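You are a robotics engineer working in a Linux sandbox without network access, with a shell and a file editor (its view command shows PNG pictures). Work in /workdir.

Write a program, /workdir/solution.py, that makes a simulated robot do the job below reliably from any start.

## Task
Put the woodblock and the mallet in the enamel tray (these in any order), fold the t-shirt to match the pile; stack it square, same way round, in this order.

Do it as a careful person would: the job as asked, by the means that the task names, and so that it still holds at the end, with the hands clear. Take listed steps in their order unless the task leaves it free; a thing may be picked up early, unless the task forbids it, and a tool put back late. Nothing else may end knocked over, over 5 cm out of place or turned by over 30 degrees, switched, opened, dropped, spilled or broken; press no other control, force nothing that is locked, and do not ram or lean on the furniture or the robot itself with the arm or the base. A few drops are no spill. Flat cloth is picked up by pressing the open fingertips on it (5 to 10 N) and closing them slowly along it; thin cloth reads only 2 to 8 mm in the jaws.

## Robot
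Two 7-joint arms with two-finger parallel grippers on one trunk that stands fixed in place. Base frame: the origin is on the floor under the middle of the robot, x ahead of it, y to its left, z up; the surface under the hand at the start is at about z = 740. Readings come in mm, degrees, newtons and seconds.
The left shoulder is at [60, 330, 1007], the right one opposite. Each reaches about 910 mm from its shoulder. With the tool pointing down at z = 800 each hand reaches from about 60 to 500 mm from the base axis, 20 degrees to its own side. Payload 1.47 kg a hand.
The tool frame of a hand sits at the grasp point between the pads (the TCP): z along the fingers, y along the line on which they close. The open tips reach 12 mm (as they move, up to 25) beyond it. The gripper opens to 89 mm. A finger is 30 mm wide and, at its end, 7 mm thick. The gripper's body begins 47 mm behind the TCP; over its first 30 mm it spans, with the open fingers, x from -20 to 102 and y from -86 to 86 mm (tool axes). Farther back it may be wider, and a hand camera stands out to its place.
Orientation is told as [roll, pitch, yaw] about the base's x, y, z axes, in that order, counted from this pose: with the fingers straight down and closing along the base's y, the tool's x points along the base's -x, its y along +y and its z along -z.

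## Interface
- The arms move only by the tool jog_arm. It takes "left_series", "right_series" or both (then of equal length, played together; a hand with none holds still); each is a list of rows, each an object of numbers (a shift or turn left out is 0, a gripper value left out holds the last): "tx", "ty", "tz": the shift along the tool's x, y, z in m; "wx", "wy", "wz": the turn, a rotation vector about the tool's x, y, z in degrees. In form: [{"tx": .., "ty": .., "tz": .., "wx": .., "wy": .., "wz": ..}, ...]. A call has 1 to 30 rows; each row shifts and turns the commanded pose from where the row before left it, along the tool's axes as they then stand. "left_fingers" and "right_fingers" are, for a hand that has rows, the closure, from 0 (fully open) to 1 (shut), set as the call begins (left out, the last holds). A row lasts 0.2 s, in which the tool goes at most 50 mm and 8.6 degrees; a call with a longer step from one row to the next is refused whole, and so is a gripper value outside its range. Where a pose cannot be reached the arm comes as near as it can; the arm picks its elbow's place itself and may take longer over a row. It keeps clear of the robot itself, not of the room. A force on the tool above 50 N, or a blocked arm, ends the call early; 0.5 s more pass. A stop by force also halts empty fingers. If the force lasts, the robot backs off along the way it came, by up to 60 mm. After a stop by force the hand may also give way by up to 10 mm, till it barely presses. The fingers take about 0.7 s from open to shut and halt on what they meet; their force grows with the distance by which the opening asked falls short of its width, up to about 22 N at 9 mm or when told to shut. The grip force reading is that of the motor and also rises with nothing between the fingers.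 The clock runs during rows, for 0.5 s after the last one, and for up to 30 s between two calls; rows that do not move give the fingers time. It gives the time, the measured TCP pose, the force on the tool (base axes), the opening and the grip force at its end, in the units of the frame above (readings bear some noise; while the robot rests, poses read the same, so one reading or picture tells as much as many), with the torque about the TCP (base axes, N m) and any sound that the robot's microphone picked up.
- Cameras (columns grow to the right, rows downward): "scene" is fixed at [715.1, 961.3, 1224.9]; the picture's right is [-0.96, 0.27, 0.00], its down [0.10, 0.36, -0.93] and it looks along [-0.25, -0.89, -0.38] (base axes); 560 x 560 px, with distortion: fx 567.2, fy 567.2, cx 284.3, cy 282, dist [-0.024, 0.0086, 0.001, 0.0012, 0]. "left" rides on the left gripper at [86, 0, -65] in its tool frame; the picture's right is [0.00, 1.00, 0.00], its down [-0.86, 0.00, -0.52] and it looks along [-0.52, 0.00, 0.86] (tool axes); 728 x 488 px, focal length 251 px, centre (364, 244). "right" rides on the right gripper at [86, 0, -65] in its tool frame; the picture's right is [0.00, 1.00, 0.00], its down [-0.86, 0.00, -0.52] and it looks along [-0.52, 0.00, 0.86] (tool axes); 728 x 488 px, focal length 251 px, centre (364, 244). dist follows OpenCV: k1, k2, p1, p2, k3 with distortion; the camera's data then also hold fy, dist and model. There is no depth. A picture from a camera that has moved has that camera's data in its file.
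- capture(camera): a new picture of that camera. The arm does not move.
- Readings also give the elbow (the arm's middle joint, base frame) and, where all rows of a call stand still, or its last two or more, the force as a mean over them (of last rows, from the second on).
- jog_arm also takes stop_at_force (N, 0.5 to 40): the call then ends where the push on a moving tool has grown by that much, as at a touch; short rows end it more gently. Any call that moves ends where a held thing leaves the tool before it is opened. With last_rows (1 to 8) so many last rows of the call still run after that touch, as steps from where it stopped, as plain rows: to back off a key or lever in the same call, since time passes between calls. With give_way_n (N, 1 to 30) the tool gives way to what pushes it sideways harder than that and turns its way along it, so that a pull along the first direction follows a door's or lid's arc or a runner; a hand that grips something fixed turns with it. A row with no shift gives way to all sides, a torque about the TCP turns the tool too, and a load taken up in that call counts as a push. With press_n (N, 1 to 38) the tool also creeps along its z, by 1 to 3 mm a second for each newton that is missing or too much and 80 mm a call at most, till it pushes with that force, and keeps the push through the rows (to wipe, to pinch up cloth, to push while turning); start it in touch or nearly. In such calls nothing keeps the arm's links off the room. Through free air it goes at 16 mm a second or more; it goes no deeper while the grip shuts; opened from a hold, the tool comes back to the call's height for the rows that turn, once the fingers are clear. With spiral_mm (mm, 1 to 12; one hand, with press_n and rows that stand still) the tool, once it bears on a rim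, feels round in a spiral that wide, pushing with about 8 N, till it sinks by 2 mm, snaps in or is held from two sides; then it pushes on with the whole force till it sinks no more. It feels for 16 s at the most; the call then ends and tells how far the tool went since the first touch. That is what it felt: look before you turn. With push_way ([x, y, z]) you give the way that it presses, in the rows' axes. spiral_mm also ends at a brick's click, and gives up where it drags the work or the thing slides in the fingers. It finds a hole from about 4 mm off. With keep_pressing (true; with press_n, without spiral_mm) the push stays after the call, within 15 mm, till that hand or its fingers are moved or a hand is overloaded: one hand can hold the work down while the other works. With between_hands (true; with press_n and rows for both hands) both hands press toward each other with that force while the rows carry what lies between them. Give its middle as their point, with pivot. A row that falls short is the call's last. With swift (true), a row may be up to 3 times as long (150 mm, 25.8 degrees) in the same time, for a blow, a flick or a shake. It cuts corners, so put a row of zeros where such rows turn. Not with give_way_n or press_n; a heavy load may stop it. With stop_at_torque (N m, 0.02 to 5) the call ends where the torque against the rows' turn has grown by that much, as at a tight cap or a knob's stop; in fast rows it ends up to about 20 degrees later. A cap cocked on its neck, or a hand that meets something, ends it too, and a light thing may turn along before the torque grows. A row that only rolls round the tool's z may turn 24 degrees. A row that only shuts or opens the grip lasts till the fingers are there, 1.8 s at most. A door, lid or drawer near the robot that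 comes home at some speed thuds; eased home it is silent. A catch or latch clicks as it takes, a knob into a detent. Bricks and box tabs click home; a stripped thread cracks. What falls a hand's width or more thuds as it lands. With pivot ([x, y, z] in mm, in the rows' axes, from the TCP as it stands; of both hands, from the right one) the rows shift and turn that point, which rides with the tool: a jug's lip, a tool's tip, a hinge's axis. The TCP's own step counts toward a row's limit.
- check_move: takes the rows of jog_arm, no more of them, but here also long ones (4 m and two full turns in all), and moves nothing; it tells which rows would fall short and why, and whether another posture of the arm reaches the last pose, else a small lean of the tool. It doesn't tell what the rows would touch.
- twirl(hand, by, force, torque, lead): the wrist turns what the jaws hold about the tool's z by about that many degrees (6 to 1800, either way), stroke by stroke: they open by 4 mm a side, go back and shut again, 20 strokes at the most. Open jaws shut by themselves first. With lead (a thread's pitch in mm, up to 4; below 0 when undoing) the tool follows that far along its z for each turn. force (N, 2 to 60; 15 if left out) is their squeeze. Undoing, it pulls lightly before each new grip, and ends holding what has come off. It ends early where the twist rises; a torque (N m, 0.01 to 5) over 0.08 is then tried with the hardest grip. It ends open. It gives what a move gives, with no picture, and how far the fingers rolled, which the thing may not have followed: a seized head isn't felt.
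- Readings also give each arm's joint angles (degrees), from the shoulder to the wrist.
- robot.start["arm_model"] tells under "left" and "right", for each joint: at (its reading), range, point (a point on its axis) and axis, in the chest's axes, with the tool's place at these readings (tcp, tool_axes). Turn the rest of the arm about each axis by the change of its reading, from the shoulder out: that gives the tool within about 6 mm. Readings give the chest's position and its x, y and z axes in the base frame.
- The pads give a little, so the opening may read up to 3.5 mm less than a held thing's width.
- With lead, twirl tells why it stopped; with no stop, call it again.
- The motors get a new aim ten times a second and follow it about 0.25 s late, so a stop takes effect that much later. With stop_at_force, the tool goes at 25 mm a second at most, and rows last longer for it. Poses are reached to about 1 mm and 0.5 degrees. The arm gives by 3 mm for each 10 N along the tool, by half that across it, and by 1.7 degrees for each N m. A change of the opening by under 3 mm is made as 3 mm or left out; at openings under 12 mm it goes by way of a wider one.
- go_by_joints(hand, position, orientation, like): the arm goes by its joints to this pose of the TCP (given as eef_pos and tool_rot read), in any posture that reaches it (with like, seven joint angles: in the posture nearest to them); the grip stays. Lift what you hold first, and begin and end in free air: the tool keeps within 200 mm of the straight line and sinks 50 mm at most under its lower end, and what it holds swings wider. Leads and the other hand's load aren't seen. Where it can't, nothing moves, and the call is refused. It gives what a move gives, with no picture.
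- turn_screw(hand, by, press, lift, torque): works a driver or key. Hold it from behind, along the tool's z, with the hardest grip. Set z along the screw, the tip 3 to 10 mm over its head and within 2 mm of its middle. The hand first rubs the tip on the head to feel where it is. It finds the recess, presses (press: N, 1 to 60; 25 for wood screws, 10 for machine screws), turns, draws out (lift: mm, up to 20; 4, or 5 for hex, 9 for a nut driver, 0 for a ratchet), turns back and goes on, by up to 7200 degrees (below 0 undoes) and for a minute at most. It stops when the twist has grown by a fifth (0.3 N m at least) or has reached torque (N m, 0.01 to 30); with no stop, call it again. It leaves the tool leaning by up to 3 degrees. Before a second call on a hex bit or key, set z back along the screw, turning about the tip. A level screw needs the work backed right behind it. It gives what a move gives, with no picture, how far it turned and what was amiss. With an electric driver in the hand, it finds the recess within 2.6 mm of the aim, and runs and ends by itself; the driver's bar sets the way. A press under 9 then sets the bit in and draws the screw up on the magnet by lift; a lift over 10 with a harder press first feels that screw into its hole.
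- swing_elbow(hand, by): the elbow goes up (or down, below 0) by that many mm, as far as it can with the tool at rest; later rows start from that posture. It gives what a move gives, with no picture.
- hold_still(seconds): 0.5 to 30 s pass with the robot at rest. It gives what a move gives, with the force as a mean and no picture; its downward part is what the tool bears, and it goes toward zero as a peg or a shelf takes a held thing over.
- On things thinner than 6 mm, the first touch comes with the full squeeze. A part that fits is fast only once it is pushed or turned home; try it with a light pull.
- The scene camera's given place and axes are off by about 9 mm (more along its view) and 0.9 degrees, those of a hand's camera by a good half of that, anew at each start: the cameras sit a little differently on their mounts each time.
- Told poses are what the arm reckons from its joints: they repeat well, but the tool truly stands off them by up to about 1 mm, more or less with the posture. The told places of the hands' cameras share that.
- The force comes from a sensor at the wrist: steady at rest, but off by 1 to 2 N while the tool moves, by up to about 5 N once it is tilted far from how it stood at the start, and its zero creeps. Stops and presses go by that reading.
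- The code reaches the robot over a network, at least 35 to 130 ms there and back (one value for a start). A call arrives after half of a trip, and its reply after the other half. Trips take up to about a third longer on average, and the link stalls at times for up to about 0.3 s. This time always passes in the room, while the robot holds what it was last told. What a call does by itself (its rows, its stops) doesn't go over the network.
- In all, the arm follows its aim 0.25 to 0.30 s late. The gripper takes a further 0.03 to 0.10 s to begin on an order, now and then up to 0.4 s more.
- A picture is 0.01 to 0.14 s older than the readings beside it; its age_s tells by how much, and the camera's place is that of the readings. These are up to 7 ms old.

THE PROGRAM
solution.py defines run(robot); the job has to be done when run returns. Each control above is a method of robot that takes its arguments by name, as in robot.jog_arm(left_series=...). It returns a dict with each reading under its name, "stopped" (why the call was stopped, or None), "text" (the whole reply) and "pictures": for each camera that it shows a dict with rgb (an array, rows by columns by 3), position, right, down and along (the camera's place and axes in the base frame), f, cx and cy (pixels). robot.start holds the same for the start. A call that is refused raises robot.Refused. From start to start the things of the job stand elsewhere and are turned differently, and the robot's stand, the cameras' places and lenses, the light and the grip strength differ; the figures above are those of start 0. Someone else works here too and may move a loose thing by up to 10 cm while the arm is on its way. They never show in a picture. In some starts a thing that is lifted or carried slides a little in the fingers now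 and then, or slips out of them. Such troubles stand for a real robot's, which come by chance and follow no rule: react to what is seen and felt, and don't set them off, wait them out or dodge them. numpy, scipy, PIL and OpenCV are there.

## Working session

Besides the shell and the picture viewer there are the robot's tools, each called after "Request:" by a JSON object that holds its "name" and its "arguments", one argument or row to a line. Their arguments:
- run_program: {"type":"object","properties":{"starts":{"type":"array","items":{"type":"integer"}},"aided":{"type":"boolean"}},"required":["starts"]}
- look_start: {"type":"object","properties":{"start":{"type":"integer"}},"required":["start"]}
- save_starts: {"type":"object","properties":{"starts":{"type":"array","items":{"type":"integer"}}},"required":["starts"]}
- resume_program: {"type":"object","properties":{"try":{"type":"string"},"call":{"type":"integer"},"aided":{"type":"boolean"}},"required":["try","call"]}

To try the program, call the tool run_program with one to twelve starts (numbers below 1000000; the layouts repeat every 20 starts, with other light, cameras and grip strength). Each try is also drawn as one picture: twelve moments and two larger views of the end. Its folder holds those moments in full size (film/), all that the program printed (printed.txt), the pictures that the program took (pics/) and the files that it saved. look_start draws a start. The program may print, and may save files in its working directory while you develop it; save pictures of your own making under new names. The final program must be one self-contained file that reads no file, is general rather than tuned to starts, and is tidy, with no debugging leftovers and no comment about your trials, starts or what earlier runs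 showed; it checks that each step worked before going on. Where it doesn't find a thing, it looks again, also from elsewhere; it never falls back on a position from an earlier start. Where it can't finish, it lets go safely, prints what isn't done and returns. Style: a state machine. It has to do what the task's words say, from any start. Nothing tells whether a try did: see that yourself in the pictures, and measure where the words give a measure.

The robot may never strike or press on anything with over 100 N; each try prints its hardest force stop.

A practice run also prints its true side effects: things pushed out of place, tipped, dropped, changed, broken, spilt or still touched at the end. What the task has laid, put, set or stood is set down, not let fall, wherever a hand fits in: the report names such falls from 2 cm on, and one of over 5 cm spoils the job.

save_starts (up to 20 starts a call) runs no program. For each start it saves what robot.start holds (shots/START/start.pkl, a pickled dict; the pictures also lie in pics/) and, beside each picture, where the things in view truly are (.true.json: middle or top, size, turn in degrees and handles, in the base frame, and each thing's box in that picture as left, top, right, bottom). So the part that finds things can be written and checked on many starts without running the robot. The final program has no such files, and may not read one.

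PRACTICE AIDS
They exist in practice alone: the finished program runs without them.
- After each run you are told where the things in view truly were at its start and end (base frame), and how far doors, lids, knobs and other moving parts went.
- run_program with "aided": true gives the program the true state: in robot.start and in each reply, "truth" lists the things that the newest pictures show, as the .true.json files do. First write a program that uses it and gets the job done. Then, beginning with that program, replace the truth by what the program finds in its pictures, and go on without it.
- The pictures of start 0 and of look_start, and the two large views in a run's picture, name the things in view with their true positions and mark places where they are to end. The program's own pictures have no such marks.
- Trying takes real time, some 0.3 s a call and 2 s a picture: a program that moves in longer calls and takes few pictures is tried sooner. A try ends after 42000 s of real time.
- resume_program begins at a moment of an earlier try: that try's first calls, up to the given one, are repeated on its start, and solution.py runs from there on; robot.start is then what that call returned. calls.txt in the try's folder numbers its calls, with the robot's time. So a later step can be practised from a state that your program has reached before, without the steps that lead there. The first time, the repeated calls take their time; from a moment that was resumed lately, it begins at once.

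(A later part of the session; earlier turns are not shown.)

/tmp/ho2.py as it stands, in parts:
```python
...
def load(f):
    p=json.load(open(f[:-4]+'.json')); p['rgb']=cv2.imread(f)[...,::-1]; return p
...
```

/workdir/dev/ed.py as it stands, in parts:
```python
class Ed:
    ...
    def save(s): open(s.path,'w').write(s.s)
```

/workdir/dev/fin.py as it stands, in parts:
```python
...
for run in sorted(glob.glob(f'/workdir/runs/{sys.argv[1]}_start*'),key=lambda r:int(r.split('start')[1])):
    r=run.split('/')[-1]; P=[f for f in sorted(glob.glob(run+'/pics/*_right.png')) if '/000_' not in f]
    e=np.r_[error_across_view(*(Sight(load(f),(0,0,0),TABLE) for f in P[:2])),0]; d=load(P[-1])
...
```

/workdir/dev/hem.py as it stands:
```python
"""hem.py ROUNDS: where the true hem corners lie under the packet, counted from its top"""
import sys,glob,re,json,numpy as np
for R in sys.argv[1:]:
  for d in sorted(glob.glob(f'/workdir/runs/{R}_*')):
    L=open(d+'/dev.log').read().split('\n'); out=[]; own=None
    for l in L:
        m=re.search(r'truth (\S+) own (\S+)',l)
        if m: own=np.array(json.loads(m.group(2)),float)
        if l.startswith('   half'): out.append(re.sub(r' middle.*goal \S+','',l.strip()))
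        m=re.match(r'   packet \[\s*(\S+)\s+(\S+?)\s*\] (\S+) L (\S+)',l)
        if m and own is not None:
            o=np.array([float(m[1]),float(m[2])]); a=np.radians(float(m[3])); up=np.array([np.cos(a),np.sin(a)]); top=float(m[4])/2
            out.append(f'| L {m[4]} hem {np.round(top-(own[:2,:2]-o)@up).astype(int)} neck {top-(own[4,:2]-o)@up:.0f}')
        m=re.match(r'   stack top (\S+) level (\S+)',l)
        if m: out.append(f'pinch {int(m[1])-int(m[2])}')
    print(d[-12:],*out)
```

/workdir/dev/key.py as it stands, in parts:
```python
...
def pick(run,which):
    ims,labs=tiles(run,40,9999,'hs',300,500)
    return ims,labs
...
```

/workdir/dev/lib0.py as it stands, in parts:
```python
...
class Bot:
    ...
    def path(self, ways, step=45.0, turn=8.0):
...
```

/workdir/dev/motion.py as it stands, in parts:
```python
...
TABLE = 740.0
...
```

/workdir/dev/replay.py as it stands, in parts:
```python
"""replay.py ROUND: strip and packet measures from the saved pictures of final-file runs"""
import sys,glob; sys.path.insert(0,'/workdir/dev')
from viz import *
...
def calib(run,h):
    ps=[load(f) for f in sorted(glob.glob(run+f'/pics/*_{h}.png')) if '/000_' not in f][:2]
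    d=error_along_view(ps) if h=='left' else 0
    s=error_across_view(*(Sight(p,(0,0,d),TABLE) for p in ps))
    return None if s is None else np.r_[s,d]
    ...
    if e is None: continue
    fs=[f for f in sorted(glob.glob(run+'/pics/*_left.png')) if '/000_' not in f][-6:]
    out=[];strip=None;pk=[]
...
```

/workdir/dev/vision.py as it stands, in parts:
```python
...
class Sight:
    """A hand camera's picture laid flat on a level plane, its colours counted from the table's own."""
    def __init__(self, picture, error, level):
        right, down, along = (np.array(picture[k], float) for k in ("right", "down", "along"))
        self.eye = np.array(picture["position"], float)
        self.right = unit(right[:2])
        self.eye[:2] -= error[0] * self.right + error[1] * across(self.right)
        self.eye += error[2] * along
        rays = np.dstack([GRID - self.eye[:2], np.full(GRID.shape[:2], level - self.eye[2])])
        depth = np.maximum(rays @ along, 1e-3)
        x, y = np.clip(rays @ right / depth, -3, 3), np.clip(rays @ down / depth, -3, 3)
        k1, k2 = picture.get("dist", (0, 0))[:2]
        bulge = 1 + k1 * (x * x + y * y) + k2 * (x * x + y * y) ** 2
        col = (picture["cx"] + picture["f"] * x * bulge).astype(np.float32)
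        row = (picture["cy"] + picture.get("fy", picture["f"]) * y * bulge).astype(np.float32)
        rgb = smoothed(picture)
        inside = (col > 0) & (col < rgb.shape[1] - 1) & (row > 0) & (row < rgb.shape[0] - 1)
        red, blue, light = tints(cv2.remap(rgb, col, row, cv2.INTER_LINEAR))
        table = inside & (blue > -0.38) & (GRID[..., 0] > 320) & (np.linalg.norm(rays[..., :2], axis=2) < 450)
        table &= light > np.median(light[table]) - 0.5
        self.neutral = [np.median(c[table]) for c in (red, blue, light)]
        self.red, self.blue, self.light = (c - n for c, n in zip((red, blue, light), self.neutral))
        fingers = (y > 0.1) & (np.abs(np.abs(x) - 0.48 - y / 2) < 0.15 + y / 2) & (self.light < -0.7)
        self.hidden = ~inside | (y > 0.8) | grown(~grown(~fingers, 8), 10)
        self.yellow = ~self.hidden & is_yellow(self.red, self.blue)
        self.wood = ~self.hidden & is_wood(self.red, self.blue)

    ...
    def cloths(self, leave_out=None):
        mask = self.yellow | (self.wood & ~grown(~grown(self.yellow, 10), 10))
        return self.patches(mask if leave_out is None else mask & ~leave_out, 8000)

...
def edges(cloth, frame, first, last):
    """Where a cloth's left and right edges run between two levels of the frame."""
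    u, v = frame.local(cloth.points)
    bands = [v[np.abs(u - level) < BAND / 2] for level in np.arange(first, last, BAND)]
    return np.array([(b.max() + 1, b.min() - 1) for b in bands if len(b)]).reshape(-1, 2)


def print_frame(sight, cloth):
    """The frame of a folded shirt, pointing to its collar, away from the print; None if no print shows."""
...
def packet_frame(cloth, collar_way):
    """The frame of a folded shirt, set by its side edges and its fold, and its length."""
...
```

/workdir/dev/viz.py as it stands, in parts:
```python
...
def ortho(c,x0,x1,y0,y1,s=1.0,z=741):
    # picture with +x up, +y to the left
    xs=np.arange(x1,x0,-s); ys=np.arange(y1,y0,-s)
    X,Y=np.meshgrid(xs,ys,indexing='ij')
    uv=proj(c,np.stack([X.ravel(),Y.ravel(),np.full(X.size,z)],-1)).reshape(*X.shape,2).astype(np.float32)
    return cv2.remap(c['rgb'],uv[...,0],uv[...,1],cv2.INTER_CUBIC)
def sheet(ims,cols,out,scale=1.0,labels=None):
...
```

Request:
{"name": "run_program", "arguments": {
  "starts": [161,162,163,165,166,167,168,169,170,172,174,180],
  "aided": true
}}

```text
start 161: the program ran to its end; ended at 331 s after 221 calls; force stops 0; side effects: none; picture: runs/020_start161/film.png
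truly, at the start (base frame, mm): woodblock middle [319.0, 260.0, 765.0], turned -63.0 degrees; tray top [473.0, 467.0, 744.0], turned -68.0 degrees; mallet middle [529.0, 251.0, 760.0], turned 118.0 degrees; yellow t-shirt middle [488.0, 7.0, 771.0], its own corners (two of the hem, then the upper outer ends) [[565.0, 14.0, 741.0], [493.0, 4.0, 741.0], [437.0, 108.0, 741.0], [542.0, -68.0, 741.0]], the middle of its top edge [403.0, 31.0, 745.0], 21% lying open; folded yellow t-shirt middle [439.0, -394.0, 771.0], turned -97.0 degrees; folded yellow t-shirt middle [448.0, -398.0, 750.0], turned -99.0 degrees; enamel tray middle [473.0, 467.0, 752.0], turned -68.0 degrees
truly, at the end (base frame, mm): woodblock middle [525.0, 456.0, 769.0], turned -68.0 degrees; tray top [473.0, 467.0, 744.0], turned -68.0 degrees; mallet middle [461.0, 497.0, 764.0], turned 112.0 degrees; yellow t-shirt middle [430.0, -390.0, 794.0], its own corners (two of the hem, then the upper outer ends) [[507.0, -366.0, 791.0], [488.0, -438.0, 790.0], [464.0, -428.0, 786.0], [444.0, -350.0, 791.0]], the middle of its top edge [539.0, -400.0, 783.0], 29% lying open; enamel tray middle [473.0, 467.0, 752.0], turned -68.0 degrees; folded yellow t-shirt middle [439.0, -394.0, 771.0], turned -97.0 degrees; folded yellow t-shirt middle [448.0, -398.0, 750.0], turned -99.0 degrees
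fold_half: too little cloth in the fingers
done

start 162: the program ran to its end; ended at 300 s after 200 calls; force stops 0; side effects: none; picture: runs/020_start162/film.png
truly, at the start (base frame, mm): woodblock middle [330.0, 213.0, 765.0], turned 137.0 degrees; tray top [445.0, 386.0, 744.0], turned -93.0 degrees; mallet middle [609.0, 206.0, 760.0], turned 58.0 degrees; yellow t-shirt middle [488.0, -43.0, 771.0], its own corners (two of the hem, then the upper outer ends) [[565.0, -36.0, 741.0], [493.0, -46.0, 741.0], [437.0, 58.0, 741.0], [542.0, -118.0, 741.0]], the middle of its top edge [403.0, -19.0, 745.0], 21% lying open; folded yellow t-shirt middle [428.0, -379.0, 771.0], turned -79.0 degrees; folded yellow t-shirt middle [438.0, -367.0, 750.0], turned -82.0 degrees; enamel tray middle [445.0, 386.0, 752.0], turned -93.0 degrees; washing tub middle [753.0, -348.0, 782.0], turned -89.0 degrees
truly, at the end (base frame, mm): woodblock middle [487.0, 352.0, 769.0], turned 86.0 degrees; tray top [445.0, 386.0, 744.0], turned -93.0 degrees; mallet middle [448.0, 418.0, 764.0], turned 86.0 degrees; yellow t-shirt middle [413.0, -385.0, 795.0], its own corners (two of the hem, then the upper outer ends) [[492.0, -342.0, 790.0], [465.0, -386.0, 797.0], [411.0, -448.0, 800.0], [418.0, -342.0, 798.0]], the middle of its top edge [519.0, -369.0, 783.0], 26% lying open; enamel tray middle [445.0, 386.0, 752.0], turned -93.0 degrees; folded yellow t-shirt middle [430.0, -379.0, 771.0], turned -79.0 degrees; folded yellow t-shirt middle [441.0, -367.0, 750.0], turned -81.0 degrees
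done

start 163: the program ran to its end; ended at 280 s after 194 calls; force stops 0; side effects: none; picture: runs/020_start163/film.png
truly, at the start (base frame, mm): woodblock middle [322.0, 293.0, 765.0], turned 92.0 degrees; tray top [477.0, 525.0, 744.0], turned -90.0 degrees; mallet middle [475.0, 304.0, 760.0], turned 133.0 degrees; yellow t-shirt middle [488.0, 57.0, 771.0], its own corners (two of the hem, then the upper outer ends) [[565.0, 64.0, 741.0], [493.0, 54.0, 741.0], [437.0, 158.0, 741.0], [542.0, -18.0, 741.0]], the middle of its top edge [403.0, 81.0, 745.0], 21% lying open; folded yellow t-shirt middle [463.0, -288.0, 771.0], turned -80.0 degrees; folded yellow t-shirt middle [474.0, -276.0, 750.0], turned -83.0 degrees; enamel tray middle [477.0, 525.0, 752.0], turned -90.0 degrees
truly, at the end (base frame, mm): woodblock middle [522.0, 496.0, 769.0], turned 90.0 degrees; tray top [477.0, 525.0, 744.0], turned -90.0 degrees; mallet middle [478.0, 560.0, 764.0], turned 89.0 degrees; yellow t-shirt middle [456.0, -288.0, 793.0], its own corners (two of the hem, then the upper outer ends) [[543.0, -206.0, 791.0], [515.0, -319.0, 789.0], [478.0, -305.0, 793.0], [472.0, -261.0, 787.0]], the middle of its top edge [562.0, -261.0, 783.0], 30% lying open; folded yellow t-shirt middle [463.0, -288.0, 771.0], turned -80.0 degrees; enamel tray middle [477.0, 525.0, 752.0], turned -90.0 degrees; folded yellow t-shirt middle [474.0, -276.0, 750.0], turned -83.0 degrees
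done

start 165: the program ran to its end; ended at 325 s after 210 calls; force stops 0; side effects: none; picture: runs/020_start165/film.png
truly, at the start (base frame, mm): woodblock middle [327.0, 236.0, 765.0], turned -157.0 degrees; tray top [365.0, 470.0, 744.0], turned -101.0 degrees; mallet middle [525.0, 239.0, 760.0], turned 74.0 degrees; yellow t-shirt middle [442.0, 33.0, 771.0], its own corners (two of the hem, then the upper outer ends) [[365.0, 26.0, 741.0], [437.0, 36.0, 741.0], [493.0, -68.0, 741.0], [388.0, 109.0, 741.0]], the middle of its top edge [527.0, 9.0, 745.0], 20% lying open; folded yellow t-shirt middle [364.0, -358.0, 771.0], turned -87.0 degrees; folded yellow t-shirt middle [375.0, -352.0, 750.0], turned -90.0 degrees; washing tub middle [674.0, -334.0, 782.0], turned -93.0 degrees; enamel tray middle [365.0, 470.0, 752.0], turned -101.0 degrees
truly, at the end (base frame, mm): woodblock middle [402.0, 432.0, 769.0], turned -102.0 degrees; tray top [365.0, 470.0, 744.0], turned -101.0 degrees; mallet middle [372.0, 505.0, 764.0], turned 78.0 degrees; yellow t-shirt middle [356.0, -360.0, 794.0], its own corners (two of the hem, then the upper outer ends) [[433.0, -312.0, 789.0], [424.0, -429.0, 788.0], [384.0, -403.0, 786.0], [387.0, -333.0, 792.0]], the middle of its top edge [468.0, -376.0, 783.0], 30% lying open; folded yellow t-shirt middle [364.0, -358.0, 771.0], turned -87.0 degrees; enamel tray middle [365.0, 470.0, 752.0], turned -101.0 degrees; folded yellow t-shirt middle [375.0, -352.0, 750.0], turned -90.0 degrees; washing tub middle [674.0, -334.0, 782.0], turned -93.0 degrees
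done

start 166: the program ran to its end; ended at 296 s after 203 calls; force stops 0; side effects: none; picture: runs/020_start166/film.png
truly, at the start (base frame, mm): woodblock middle [328.0, 285.0, 765.0], turned -99.0 degrees; tray top [376.0, 508.0, 744.0], turned -83.0 degrees; mallet middle [545.0, 320.0, 760.0], turned -128.0 degrees; yellow t-shirt middle [438.0, 57.0, 771.0], its own corners (two of the hem, then the upper outer ends) [[515.0, 64.0, 741.0], [443.0, 54.0, 741.0], [387.0, 158.0, 741.0], [492.0, -18.0, 741.0]], the middle of its top edge [353.0, 81.0, 745.0], 21% lying open; folded yellow t-shirt middle [400.0, -361.0, 771.0], turned -91.0 degrees; folded yellow t-shirt middle [410.0, -359.0, 750.0], turned -93.0 degrees; enamel tray middle [376.0, 508.0, 752.0], turned -83.0 degrees
truly, at the end (base frame, mm): woodblock middle [335.0, 476.0, 769.0], turned -84.0 degrees; tray top [376.0, 508.0, 744.0], turned -83.0 degrees; mallet middle [374.0, 544.0, 764.0], turned -84.0 degrees; yellow t-shirt middle [389.0, -362.0, 794.0], its own corners (two of the hem, then the upper outer ends) [[457.0, -315.0, 790.0], [438.0, -394.0, 792.0], [422.0, -381.0, 789.0], [386.0, -355.0, 791.0]], the middle of its top edge [504.0, -355.0, 783.0], 29% lying open; folded yellow t-shirt middle [400.0, -361.0, 771.0], turned -91.0 degrees; enamel tray middle [376.0, 508.0, 752.0], turned -83.0 degrees; folded yellow t-shirt middle [410.0, -359.0, 750.0], turned -93.0 degrees
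done

start 167: the program ran to its end; ended at 306 s after 200 calls; force stops 0; side effects: none; picture: runs/020_start167/film.png
truly, at the start (base frame, mm): woodblock middle [339.0, 265.0, 765.0], turned -19.0 degrees; tray top [425.0, 469.0, 744.0], turned -107.0 degrees; mallet middle [466.0, 239.0, 760.0], turned 30.0 degrees; yellow t-shirt middle [438.0, 7.0, 771.0], its own corners (two of the hem, then the upper outer ends) [[515.0, 14.0, 741.0], [443.0, 4.0, 741.0], [387.0, 108.0, 741.0], [492.0, -68.0, 741.0]], the middle of its top edge [353.0, 31.0, 745.0], 21% lying open; enamel tray middle [425.0, 469.0, 752.0], turned -107.0 degrees; folded yellow t-shirt middle [456.0, -321.0, 771.0], turned -90.0 degrees; folded yellow t-shirt middle [466.0, -318.0, 750.0], turned -92.0 degrees
truly, at the end (base frame, mm): woodblock middle [458.0, 428.0, 769.0], turned -106.0 degrees; tray top [425.0, 469.0, 744.0], turned -107.0 degrees; mallet middle [432.0, 500.0, 764.0], turned 74.0 degrees; yellow t-shirt middle [445.0, -322.0, 794.0], its own corners (two of the hem, then the upper outer ends) [[537.0, -269.0, 784.0], [496.0, -355.0, 793.0], [454.0, -361.0, 793.0], [490.0, -299.0, 793.0]], the middle of its top edge [553.0, -329.0, 783.0], 28% lying open; enamel tray middle [425.0, 469.0, 752.0], turned -107.0 degrees; folded yellow t-shirt middle [456.0, -321.0, 771.0], turned -90.0 degrees; folded yellow t-shirt middle [466.0, -318.0, 750.0], turned -92.0 degrees
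done

start 168: the program ran to its end; ended at 291 s after 195 calls; force stops 0; side effects: none; picture: runs/020_start168/film.png
truly, at the start (base frame, mm): woodblock middle [301.0, 141.0, 765.0], turned 91.0 degrees; tray top [420.0, 337.0, 744.0], turned -92.0 degrees; mallet middle [512.0, 154.0, 760.0], turned 127.0 degrees; yellow t-shirt middle [442.0, -67.0, 771.0], its own corners (two of the hem, then the upper outer ends) [[365.0, -74.0, 741.0], [437.0, -64.0, 741.0], [493.0, -168.0, 741.0], [388.0, 9.0, 741.0]], the middle of its top edge [527.0, -91.0, 745.0], 20% lying open; folded yellow t-shirt middle [393.0, -419.0, 771.0], turned -84.0 degrees; folded yellow t-shirt middle [405.0, -411.0, 750.0], turned -87.0 degrees; enamel tray middle [420.0, 337.0, 752.0], turned -92.0 degrees
truly, at the end (base frame, mm): woodblock middle [466.0, 305.0, 769.0], turned 88.0 degrees; tray top [420.0, 337.0, 744.0], turned -92.0 degrees; mallet middle [423.0, 371.0, 764.0], turned 89.0 degrees; yellow t-shirt middle [383.0, -419.0, 794.0], its own corners (two of the hem, then the upper outer ends) [[442.0, -388.0, 790.0], [451.0, -448.0, 791.0], [405.0, -465.0, 790.0], [407.0, -384.0, 796.0]], the middle of its top edge [496.0, -420.0, 783.0], 28% lying open; enamel tray middle [420.0, 337.0, 752.0], turned -92.0 degrees; folded yellow t-shirt middle [393.0, -419.0, 771.0], turned -84.0 degrees; folded yellow t-shirt middle [405.0, -411.0, 750.0], turned -87.0 degrees
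done

start 169: the program ran to its end; ended at 326 s after 216 calls; force stops 0; side effects: none; picture: runs/020_start169/film.png
truly, at the start (base frame, mm): woodblock middle [404.0, 242.0, 765.0], turned -31.0 degrees; tray top [482.0, 417.0, 744.0], turned -104.0 degrees; mallet middle [573.0, 207.0, 760.0], turned -58.0 degrees; yellow t-shirt middle [538.0, -43.0, 771.0], its own corners (two of the hem, then the upper outer ends) [[615.0, -36.0, 741.0], [543.0, -46.0, 741.0], [487.0, 58.0, 741.0], [592.0, -118.0, 741.0]], the middle of its top edge [453.0, -19.0, 745.0], 21% lying open; folded yellow t-shirt middle [470.0, -435.0, 771.0], turned -89.0 degrees; folded yellow t-shirt middle [480.0, -431.0, 750.0], turned -91.0 degrees
truly, at the end (base frame, mm): woodblock middle [432.0, 396.0, 769.0], turned -104.0 degrees; tray top [482.0, 417.0, 744.0], turned -104.0 degrees; mallet middle [490.0, 448.0, 764.0], turned -103.0 degrees; yellow t-shirt middle [460.0, -430.0, 794.0], its own corners (two of the hem, then the upper outer ends) [[548.0, -396.0, 791.0], [514.0, -460.0, 787.0], [481.0, -453.0, 790.0], [459.0, -380.0, 798.0]], the middle of its top edge [575.0, -435.0, 783.0], 28% lying open; enamel tray middle [482.0, 417.0, 752.0], turned -104.0 degrees; folded yellow t-shirt middle [470.0, -435.0, 771.0], turned -89.0 degrees; folded yellow t-shirt middle [480.0, -431.0, 750.0], turned -91.0 degrees
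put_away: the mallet is not in the fingers
done

start 170: the program ran to its end; ended at 284 s after 193 calls; force stops 0; side effects: none; picture: runs/020_start170/film.png
truly, at the start (base frame, mm): woodblock middle [347.0, 340.0, 765.0], turned 14.0 degrees; tray top [415.0, 513.0, 744.0], turned -96.0 degrees; mallet middle [578.0, 264.0, 760.0], turned -46.0 degrees; yellow t-shirt middle [492.0, 83.0, 771.0], its own corners (two of the hem, then the upper outer ends) [[415.0, 76.0, 741.0], [487.0, 86.0, 741.0], [543.0, -18.0, 741.0], [438.0, 158.0, 741.0]], the middle of its top edge [577.0, 59.0, 745.0], 20% lying open; enamel tray middle [415.0, 513.0, 752.0], turned -96.0 degrees; folded yellow t-shirt middle [438.0, -318.0, 771.0], turned -69.0 degrees; folded yellow t-shirt middle [447.0, -310.0, 750.0], turned -72.0 degrees
truly, at the end (base frame, mm): woodblock middle [366.0, 488.0, 769.0], turned 84.0 degrees; tray top [415.0, 513.0, 744.0], turned -96.0 degrees; mallet middle [419.0, 547.0, 764.0], turned -96.0 degrees; yellow t-shirt middle [426.0, -321.0, 794.0], its own corners (two of the hem, then the upper outer ends) [[470.0, -264.0, 792.0], [496.0, -366.0, 794.0], [462.0, -342.0, 787.0], [432.0, -291.0, 787.0]], the middle of its top edge [535.0, -284.0, 783.0], 29% lying open; folded yellow t-shirt middle [438.0, -318.0, 771.0], turned -69.0 degrees; enamel tray middle [415.0, 513.0, 752.0], turned -96.0 degrees; folded yellow t-shirt middle [447.0, -310.0, 750.0], turned -72.0 degrees
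done

start 172: the program ran to its end; ended at 333 s after 205 calls; force stops 0; side effects: none; picture: runs/020_start172/film.png
truly, at the start (base frame, mm): woodblock middle [403.0, 308.0, 765.0], turned -31.0 degrees; tray top [443.0, 528.0, 744.0], turned -89.0 degrees; mallet middle [623.0, 343.0, 760.0], turned 107.0 degrees; yellow t-shirt middle [488.0, 57.0, 771.0], its own corners (two of the hem, then the upper outer ends) [[565.0, 64.0, 741.0], [493.0, 54.0, 741.0], [437.0, 158.0, 741.0], [542.0, -18.0, 741.0]], the middle of its top edge [403.0, 81.0, 745.0], 21% lying open; enamel tray middle [443.0, 528.0, 752.0], turned -89.0 degrees; folded yellow t-shirt middle [430.0, -260.0, 771.0], turned -85.0 degrees; folded yellow t-shirt middle [442.0, -252.0, 750.0], turned -87.0 degrees
truly, at the end (base frame, mm): woodblock middle [487.0, 501.0, 769.0], turned -88.0 degrees; tray top [443.0, 528.0, 744.0], turned -89.0 degrees; mallet middle [440.0, 561.0, 764.0], turned 92.0 degrees; yellow t-shirt middle [416.0, -255.0, 794.0], its own corners (two of the hem, then the upper outer ends) [[483.0, -232.0, 790.0], [456.0, -302.0, 793.0], [441.0, -287.0, 794.0], [431.0, -224.0, 791.0]], the middle of its top edge [526.0, -240.0, 786.0], 29% lying open; folded yellow t-shirt middle [430.0, -260.0, 771.0], turned -85.0 degrees; enamel tray middle [443.0, 528.0, 752.0], turned -89.0 degrees; folded yellow t-shirt middle [442.0, -252.0, 750.0], turned -87.0 degrees
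truly, parts that move: brown carton left bottom flap turns from 90 (shut) to 0 (open) degrees: 0 at the start, 0 to 0 on the way, 0 at the end; brown carton front bottom flap turns from 90 (shut) to 0 (open) degrees: 0 at the start, 0 to 0 on the way, 0 at the end; brown carton left wall turns from 90 (shut) to 0 (open) degrees: 2 at the start, 2 to 2 on the way, 2 at the end
done

start 174: the program ran to its end; ended at 286 s after 194 calls; force stops 0; side effects: none; picture: runs/020_start174/film.png
truly, at the start (base frame, mm): woodblock middle [394.0, 182.0, 765.0], turned 77.0 degrees; tray top [515.0, 370.0, 744.0], turned -96.0 degrees; mallet middle [651.0, 172.0, 760.0], turned 153.0 degrees; yellow t-shirt middle [538.0, -93.0, 771.0], its own corners (two of the hem, then the upper outer ends) [[615.0, -86.0, 741.0], [543.0, -96.0, 741.0], [487.0, 8.0, 741.0], [592.0, -168.0, 741.0]], the middle of its top edge [453.0, -69.0, 745.0], 21% lying open; folded yellow t-shirt middle [490.0, -419.0, 771.0], turned -85.0 degrees; folded yellow t-shirt middle [502.0, -412.0, 750.0], turned -88.0 degrees
truly, at the end (base frame, mm): woodblock middle [555.0, 339.0, 769.0], turned 84.0 degrees; tray top [515.0, 371.0, 744.0], turned -96.0 degrees; mallet middle [515.0, 409.0, 764.0], turned 84.0 degrees; yellow t-shirt middle [477.0, -421.0, 794.0], its own corners (two of the hem, then the upper outer ends) [[564.0, -361.0, 784.0], [535.0, -457.0, 790.0], [494.0, -447.0, 793.0], [497.0, -398.0, 786.0]], the middle of its top edge [591.0, -416.0, 783.0], 29% lying open; enamel tray middle [515.0, 371.0, 752.0], turned -96.0 degrees; folded yellow t-shirt middle [490.0, -419.0, 771.0], turned -85.0 degrees; folded yellow t-shirt middle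 [502.0, -412.0, 750.0], turned -88.0 degrees
done

start 180: the program ran to its end; ended at 320 s after 218 calls; force stops 0; side effects: none; picture: runs/020_start180/film.png
truly, at the start (base frame, mm): woodblock middle [381.0, 151.0, 765.0], turned -57.0 degrees; tray top [502.0, 377.0, 744.0], turned -100.0 degrees; mallet middle [620.0, 209.0, 760.0], turned -90.0 degrees; yellow t-shirt middle [538.0, -93.0, 771.0], its own corners (two of the hem, then the upper outer ends) [[615.0, -86.0, 741.0], [543.0, -96.0, 741.0], [487.0, 8.0, 741.0], [592.0, -168.0, 741.0]], the middle of its top edge [453.0, -69.0, 745.0], 21% lying open; enamel tray middle [502.0, 377.0, 752.0], turned -100.0 degrees
truly, at the end (base frame, mm): woodblock middle [452.0, 356.0, 769.0], turned -100.0 degrees; tray top [502.0, 377.0, 744.0], turned -100.0 degrees; mallet middle [507.0, 409.0, 764.0], turned -99.0 degrees; yellow t-shirt middle [529.0, -442.0, 795.0], its own corners (two of the hem, then the upper outer ends) [[586.0, -410.0, 789.0], [574.0, -484.0, 793.0], [565.0, -497.0, 796.0], [535.0, -407.0, 797.0]], the middle of its top edge [644.0, -414.0, 783.0], 29% lying open; enamel tray middle [502.0, 377.0, 752.0], turned -100.0 degrees; folded yellow t-shirt middle [540.0, -437.0, 771.0], turned -81.0 degrees; folded yellow t-shirt middle [552.0, -426.0, 750.0], turned -83.0 degrees
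the woodblock has slid in the fingers
put_away: the woodblock slipped or caught on something
done
```

```bash
cd /workdir; python3 dev/fin.py 020 2>&1 | cut -c1-170; python3 dev/hem.py 020 | sed -E 's/half top[^|]*to [0-9-]+//g'; grep -h "   end " runs/020_*/dev.log | tr '\n' ' '; grep -n "SHORT\|REFUSED" runs/020_*/dev.log | cut -c1-220
```

```text
161 u -108 111 v -98 100 L 98 97 95 93 R -88 -95 -97 -82 size 222x196 fill 0.88 ['fold_half: too little cloth in the fingers', 'done']
162 u -110 104 v -107 91 L 90 89 89 89 R -106 -100 -95 -95 size 215x200 fill 0.88 ['done']
163 u -110 115 v -108 107 L 101 101 101 106 R -103 -106 -105 -94 size 227x218 fill 0.88 ['done']
165 u -114 115 v -108 105 L 105 102 95 96 R -88 -99 -108 -92 size 226x208 fill 0.88 ['done']
166 u -114 119 v -111 96 L 95 95 96 94 R -111 -104 -97 -98 size 234x208 fill 0.89 ['done']
167 u -115 107 v -97 99 L 99 94 89 86 R -91 -93 -96 -84 size 225x194 fill 0.89 ['done']
168 u -112 114 v -93 99 L 99 95 92 90 R -90 -91 -89 -92 size 226x191 fill 0.90 ['done']
169 u -104 110 v -90 100 L 99 96 95 88 R -87 -90 -86 -80 size 212x191 fill 0.89 ['put_away: the mallet is not in the fingers', 'done']
170 u -114 109 v -99 98 L 98 92 88 89 R -91 -95 -98 -88 size 224x192 fill 0.90 ['done']
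172 u -117 111 v -94 108 L 108 103 100 98 R -85 -92 -93 -83 size 232x198 fill 0.89 ['done']
174 u -116 110 v -100 96 L 95 90 89 87 R -95 -95 -98 -90 size 226x193 fill 0.90 ['done']
180 u -118 117 v -101 100 L 97 93 96 99 R -98 -98 -99 -90 size 237x202 fill 0.88 ['the woodblock has slid in the fingers', 'put_away: the woodblock slipped or caught on s
020_start161  | L 210 hem [37 35] neck 33 | L 217 hem [47 44] neck 21 pinch 80
020_start162  | L 217 hem [36 67] neck 12 | L 213 hem [37 65] neck 11 pinch 80
020_start163  | L 222 hem [21 55] neck 5 | L 224 hem [22 62] neck 10 pinch 80
020_start165  | L 226 hem [44 52] neck 7 pinch 80
020_start166  | L 230 hem [63 68] neck 7 | L 229 hem [62 76] neck 16 pinch 85
020_start167  | L 209 hem [14 49] neck 28 | L 230 hem [33 71] neck 23 pinch 88
020_start168  | L 229 hem [63 52] neck 10 pinch 85
020_start169  | L 226 hem [38 61] neck 7 | L 221 hem [33 60] neck 4 pinch 80
020_start170  | L 228 hem [67 64] neck 6 pinch 84
020_start172  | L 238 hem [67 86] neck 15 | L 236 hem [67 88] neck 20 pinch 96
020_start174  | L 235 hem [43 67] neck 13 | L 229 hem [36 64] neck 12 pinch 87
020_start180  | L 223 hem [61 72] neck 55 | L 231 hem [70 84] neck 22 pinch 91
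   end [ 6. 14.] fill 0.88    end [ 1. 14.] fill 0.87    end [ 7. 17.] fill 0.87    end [ 8. 21.] fill 0.88    end [ 9. 17.] fill 0.88    end [9. 7.] fill 0.89    end [6. 7.] fill 0.90    end [5. 9.] fill 0.89    end [7. 9.] fill 0.91    end [11. 17.] fill 0.89    end [ 9. 10.] fill 0.90    end [ 9. 10.] fill 0.88 
```

View /tmp/seq.png

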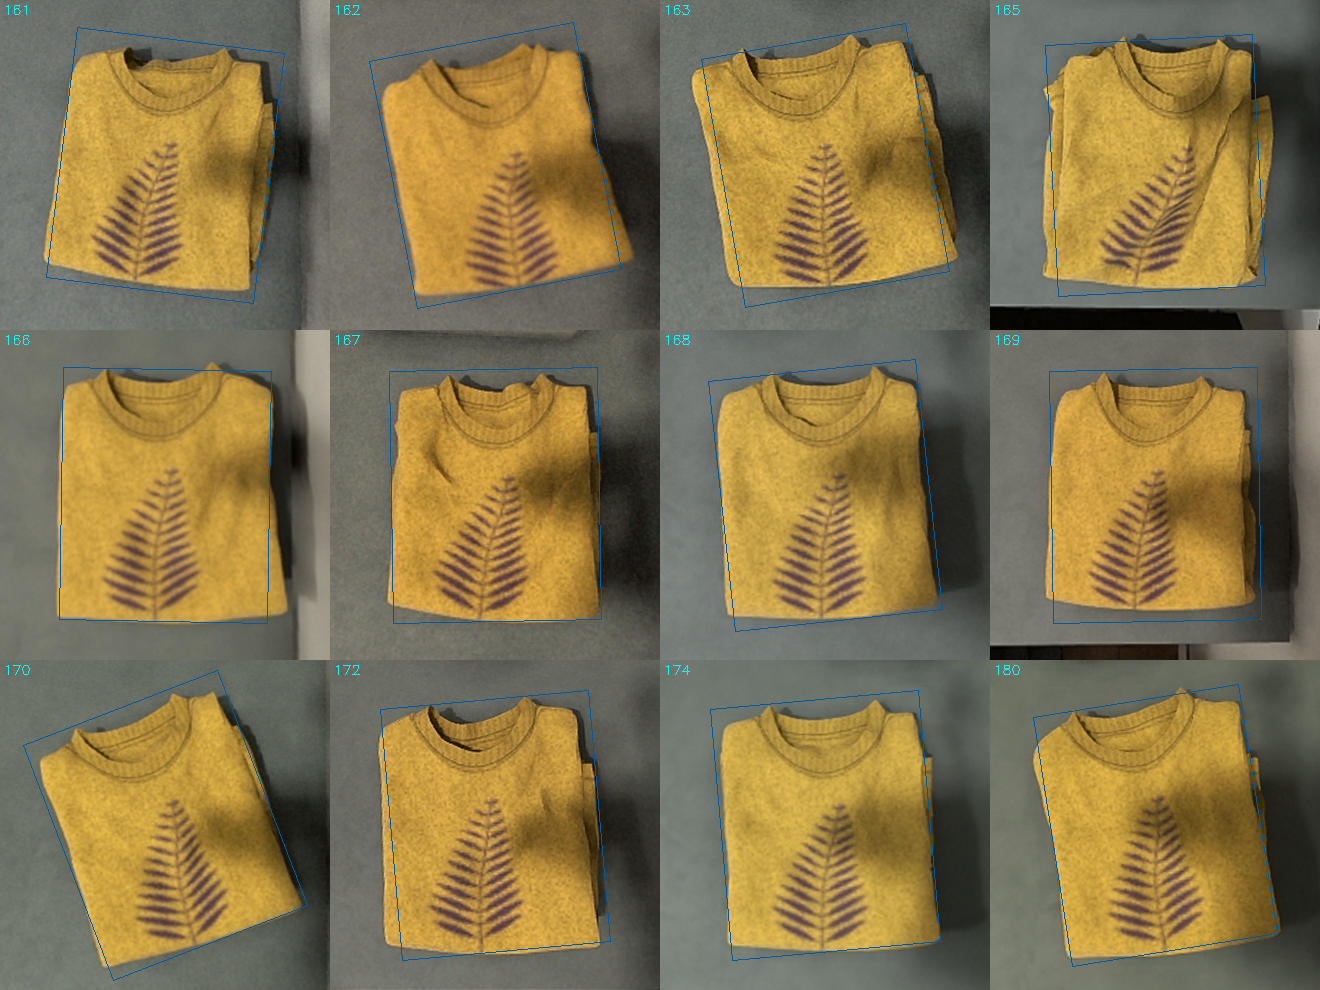

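```bash
cd /workdir
python3 dev/replay.py 020 | cut -c1-190; grep "==\|frame\|half" runs/020_start165/dev.log | sed -n '/lay_by_hem/,$p' | cut -c1-200 | tr '\n' ' ' | sed 's/== check_sides//g; s/edges [^ ]*//g'
```

```text
161 [ 5.8 -1.5 -8.9] strip L 89 95 95 97 101 103 95 89 R -87 -87 -87 -89 -93 -97 -97 -95 | hem_half 91 L 217 side 92 half 67 worst inset 3 turned 1
162 [ 4.2  4.1 11.4] strip L 50 82 88 91 91 88 91 78 R -70 -92 -92 -93 -95 -98 -89 -68 | hem_half 91 L 213 side 88 half 63 worst inset -6 turned 1
163 [-2.4  2.7  5.8] strip L -67 96 100 101 103 110 102 91 R -105 -104 -104 -103 -101 -102 -100 -105 | hem_half 101 L 224 side 97 half 72 worst inset -8 turned 1
165 [ 2.9 -0.8  4.7] strip L 33 105 103 107 110 98 87 90 R -85 -89 -91 -93 -95 -94 -91 -94 | hem_half 98 L 226 side 103 half 78 worst inset 11 turned 0
166 [1.7 2.6 3. ] strip L 68 93 93 93 96 96 96 88 R -62 -94 -95 -95 -94 -96 -99 -86 | hem_half 94 L 229 side 90 half 65 worst inset -8 turned 1
167 [ 1.7 -1.5  2.4] strip L 79 88 90 94 98 101 98 84 R -91 -95 -94 -96 -99 -96 -93 -98 | hem_half 92 L 230 side 90 half 65 worst inset -5 turned 1
168 [-3.1  8.  -0.5] strip L 86 87 88 91 92 94 94 92 R -86 -87 -88 -89 -92 -94 -95 -92 | hem_half 88 L 229 side 89 half 64 worst inset 1 turned 0
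169 [  0.2  -3.2 -12.5] strip L 59 87 91 91 93 95 93 91 R -61 -83 -83 -83 -85 -93 -97 -89 | hem_half 86 L 221 side 86 half 61 worst inset 0 turned 1
170 [-1.2  3.4 -7.6] strip L 57 83 85 86 88 92 96 94 R -73 -91 -91 -92 -93 -94 -94 -92 | hem_half 88 L 228 side 90 half 65 worst inset 4 turned 0
172 [-4.8  1.3 -6.9] strip L 82 84 85 89 91 95 96 96 R -92 -92 -91 -91 -93 -95 -98 -94 | hem_half 88 L 236 side 88 half 63 worst inset 1 turned 1
174 [ 5.2 -7.6  0. ] strip L 86 93 96 97 99 100 94 86 R -98 -99 -98 -97 -95 -92 -95 -99 | hem_half 97 L 229 side 93 half 68 worst inset -9 turned 1
180 [-1.7  1.5 -4.3] strip L 79 80 81 86 89 93 92 91 R -83 -84 -83 -82 -86 -92 -92 -92 | hem_half 82 L 231 side 85 half 60 worst inset 7 turned 1
== lay_by_hem == inspect == fold_sleeve     frame True [719. 103.] -179.2 L 416  == fold_sleeve     frame True [718.  89.] -179.2 L 416  == fold_corner     frame True [718.  89.] -179.2 L 416  == fold_corner     frame True [717.  91.] -179.2 L 416  == fold_corner     frame True [718.  89.] -179.2 L 416  == fold_half    half top 417 levels [391. 381.] hem -13 middle -11 half 68 goal 6 hem_half 98 to 16    pic 180 scene half == check_packet == stack    stack top 113 level 33 middle -1 side 104 half 73 width 74 == check_stack 
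```

View /tmp/seq.png

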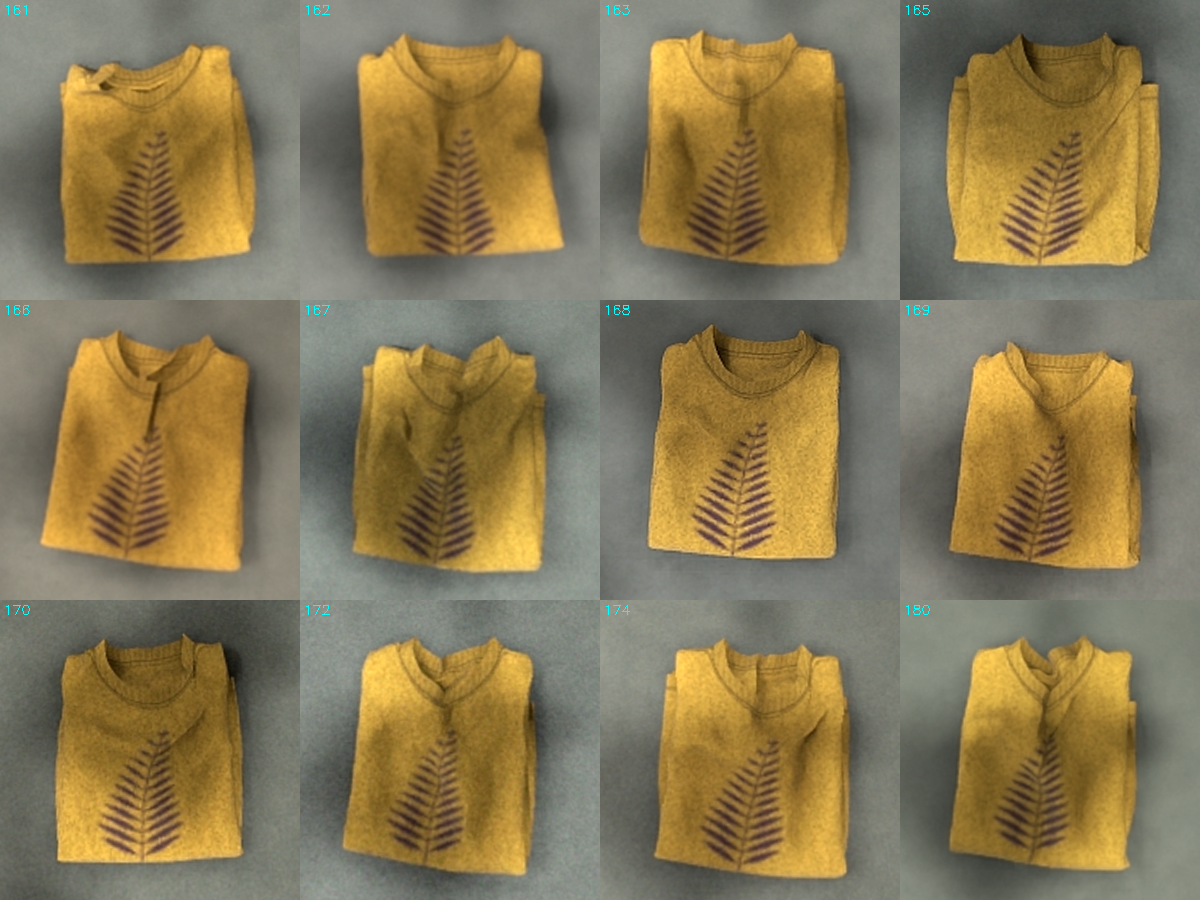

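```bash
cd /workdir; cat > dev/peek.py <<'E'
"""peek.py ROUNDS: step between the shoulders and the layers under them, on each side"""
import sys,glob; sys.path.insert(0,'/workdir/dev')
from replay import *
def steps(S,pick):
    p=pick([c for c in S.cloths() if c.whole]); G,L=packet_frame(p,print_frame(S,p).up); t=L/2
    sh=edges(p,G,t-40,t-27); lo=edges(p,G,t-125,t-75); fo=edges(p,G,-t+12,-t+36)
    sh=np.array([sh[:,0].max(),sh[:,1].min()]); lo=np.median(lo,0); fo=np.median(fo,0)
    return [lo[0]-sh[0],sh[1]-lo[1],sh[0]-sh[1],lo[0]-lo[1],fo[0]-fo[1],L]
A=[]
for R in sys.argv[1:]:
  for run in sorted(glob.glob(f'/workdir/runs/{R}_start*')):
    try:
        e=calib(run,'left'); pk=[]
        for f in [f for f in sorted(glob.glob(run+'/pics/*_left.png')) if '/000_' not in f][::-1][:8]:
            d=load(f)
            if d['position'][2]<1120: continue
            S=Sight(d,e,TABLE+16); c=max([c for c in S.cloths() if c.frame.origin[1]>-170],key=lambda c:c.area)
            if c.length>330: break
            pk.insert(0,S)
        big=lambda cs:max([c for c in cs if c.frame.origin[1]>-170],key=lambda c:c.area)
        S=Sight(load(sorted(glob.glob(run+'/pics/*_right.png'))[-1]),calib(run,'right'),798)
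        row=[int(R),int(run.split('start')[1]),len(pk)>1]+steps(pk[0],big)+steps(pk[-1],big)+steps(S,lambda cs:min(cs,key=lambda c:c.frame.origin[1]))
        A.append(row)
    except Exception as x: print(run[-12:],'skip',repr(x)[:40])
A=np.array(A,float); np.save('/tmp/peek.npy',A); np.set_printoptions(linewidth=200,suppress=True)
print('cols: stepL stepR shoulderW midW foldW L  x (folded, turned, stacked)')
for R in map(int,sys.argv[1:]):
  for t in (1,0):
    B=A[(A[:,0]==R)&(A[:,2]==t)][:,3:]
    if len(B): print(R,'turned' if t else 'direct',len(B),*[np.round(B[:,k:k+6].mean(0)).astype(int) for k in (0,6,12)],'sd',np.round(B[:,12:].std(0)).astype(int))
E
python3 dev/peek.py 013 014 017 020
```

```text
017_start154 skip AttributeError("'NoneType' object has no
cols: stepL stepR shoulderW midW foldW L  x (folded, turned, stacked)
13 turned 8 [  5  13 170 187 192 232] [  4  13 170 188 190 233] [  2  10 182 194 195 232] sd [4 5 5 6 6 7]
13 direct 4 [ 10   3 171 185 190 235] [ 10   3 171 185 190 235] [  3   7 176 186 194 234] sd [3 3 2 1 2 3]
14 turned 10 [  4  10 177 192 196 235] [  4  11 174 188 192 236] [  0   8 190 198 201 236] sd [3 5 6 4 5 8]
14 direct 2 [  6   7 177 190 194 240] [  6   7 177 190 194 240] [  4   9 182 195 199 232] sd [1 2 3 5 5 3]
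17 turned 7 [  4   6 172 182 194 234] [  4   7 170 181 190 234] [  3   4 180 188 200 234] sd [4 5 7 7 6 6]
17 direct 4 [  4   3 178 185 193 237] [  4   3 178 185 193 237] [  3   7 181 190 197 230] sd [3 3 5 4 5 7]
20 turned 9 [  2   7 179 188 194 223] [  1   9 174 184 190 226] [ -1   8 187 194 197 225] sd [ 3  6 10  8  7  8]
20 direct 3 [  5   9 178 192 189 228] [  5   9 178 192 189 228] [  1  11 182 194 192 225] sd [4 9 3 9 1 1]
```

```bash
cd /workdir; grep "frame\|shirt" runs/020_start165/dev.log | tail -6 | cut -c1-200; python3 - <<'E'
import sys,glob; sys.path.insert(0,'/workdir/dev')
from viz import *
T=[];L=[]
fs=[f for f in sorted(glob.glob('/workdir/runs/020_start165/pics/*_left.png')) if '/000_' not in f][-7:-1]
for f in fs:
    x,y,sp=510,95,480
    im=ortho(load(f),x-sp/2,x+sp/2,y-sp/2,y+sp/2,sp/380,748)[:380,:380]; T.append(np.clip(im*(225/np.percentile(im,99)),0,255).astype(np.uint8)); L.append(f[-12:-9])
sheet(T,3,'/tmp/seq.png',labels=L)
E
```

```text
   shirt area 139784 print 0 (array([719., 103.]), -178, 310, 423)
   frame True [719. 103.] -179.2 L 416 edges [[162,161,161,162,161,163,196,194,183,114],[-104,-103,-101,-100,-97,-95,-96,-98,-101,-98]]
   frame True [718.  89.] -179.2 L 416 edges [[124,113,107,98,87,79,80,82,81,78],[-112,-111,-109,-108,-103,-101,-100,-102,-103,-100]]
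   frame True [718.  89.] -179.2 L 416 edges [[112,105,99,92,83,79,80,82,81,78],[-102,-111,-111,-108,-105,-101,-100,-100,-103,-100]]
   frame True [717.  91.] -179.2 L 416 edges [[98,99,99,94,85,83,82,84,83,80],[-104,-107,-107,-106,-103,-99,-98,-98,-101,-98]]
   frame True [718.  89.] -179.2 L 416 edges [[102,107,107,100,91,83,82,82,81,78],[-90,-95,-97,-98,-99,-97,-98,-100,-103,-100]]
```

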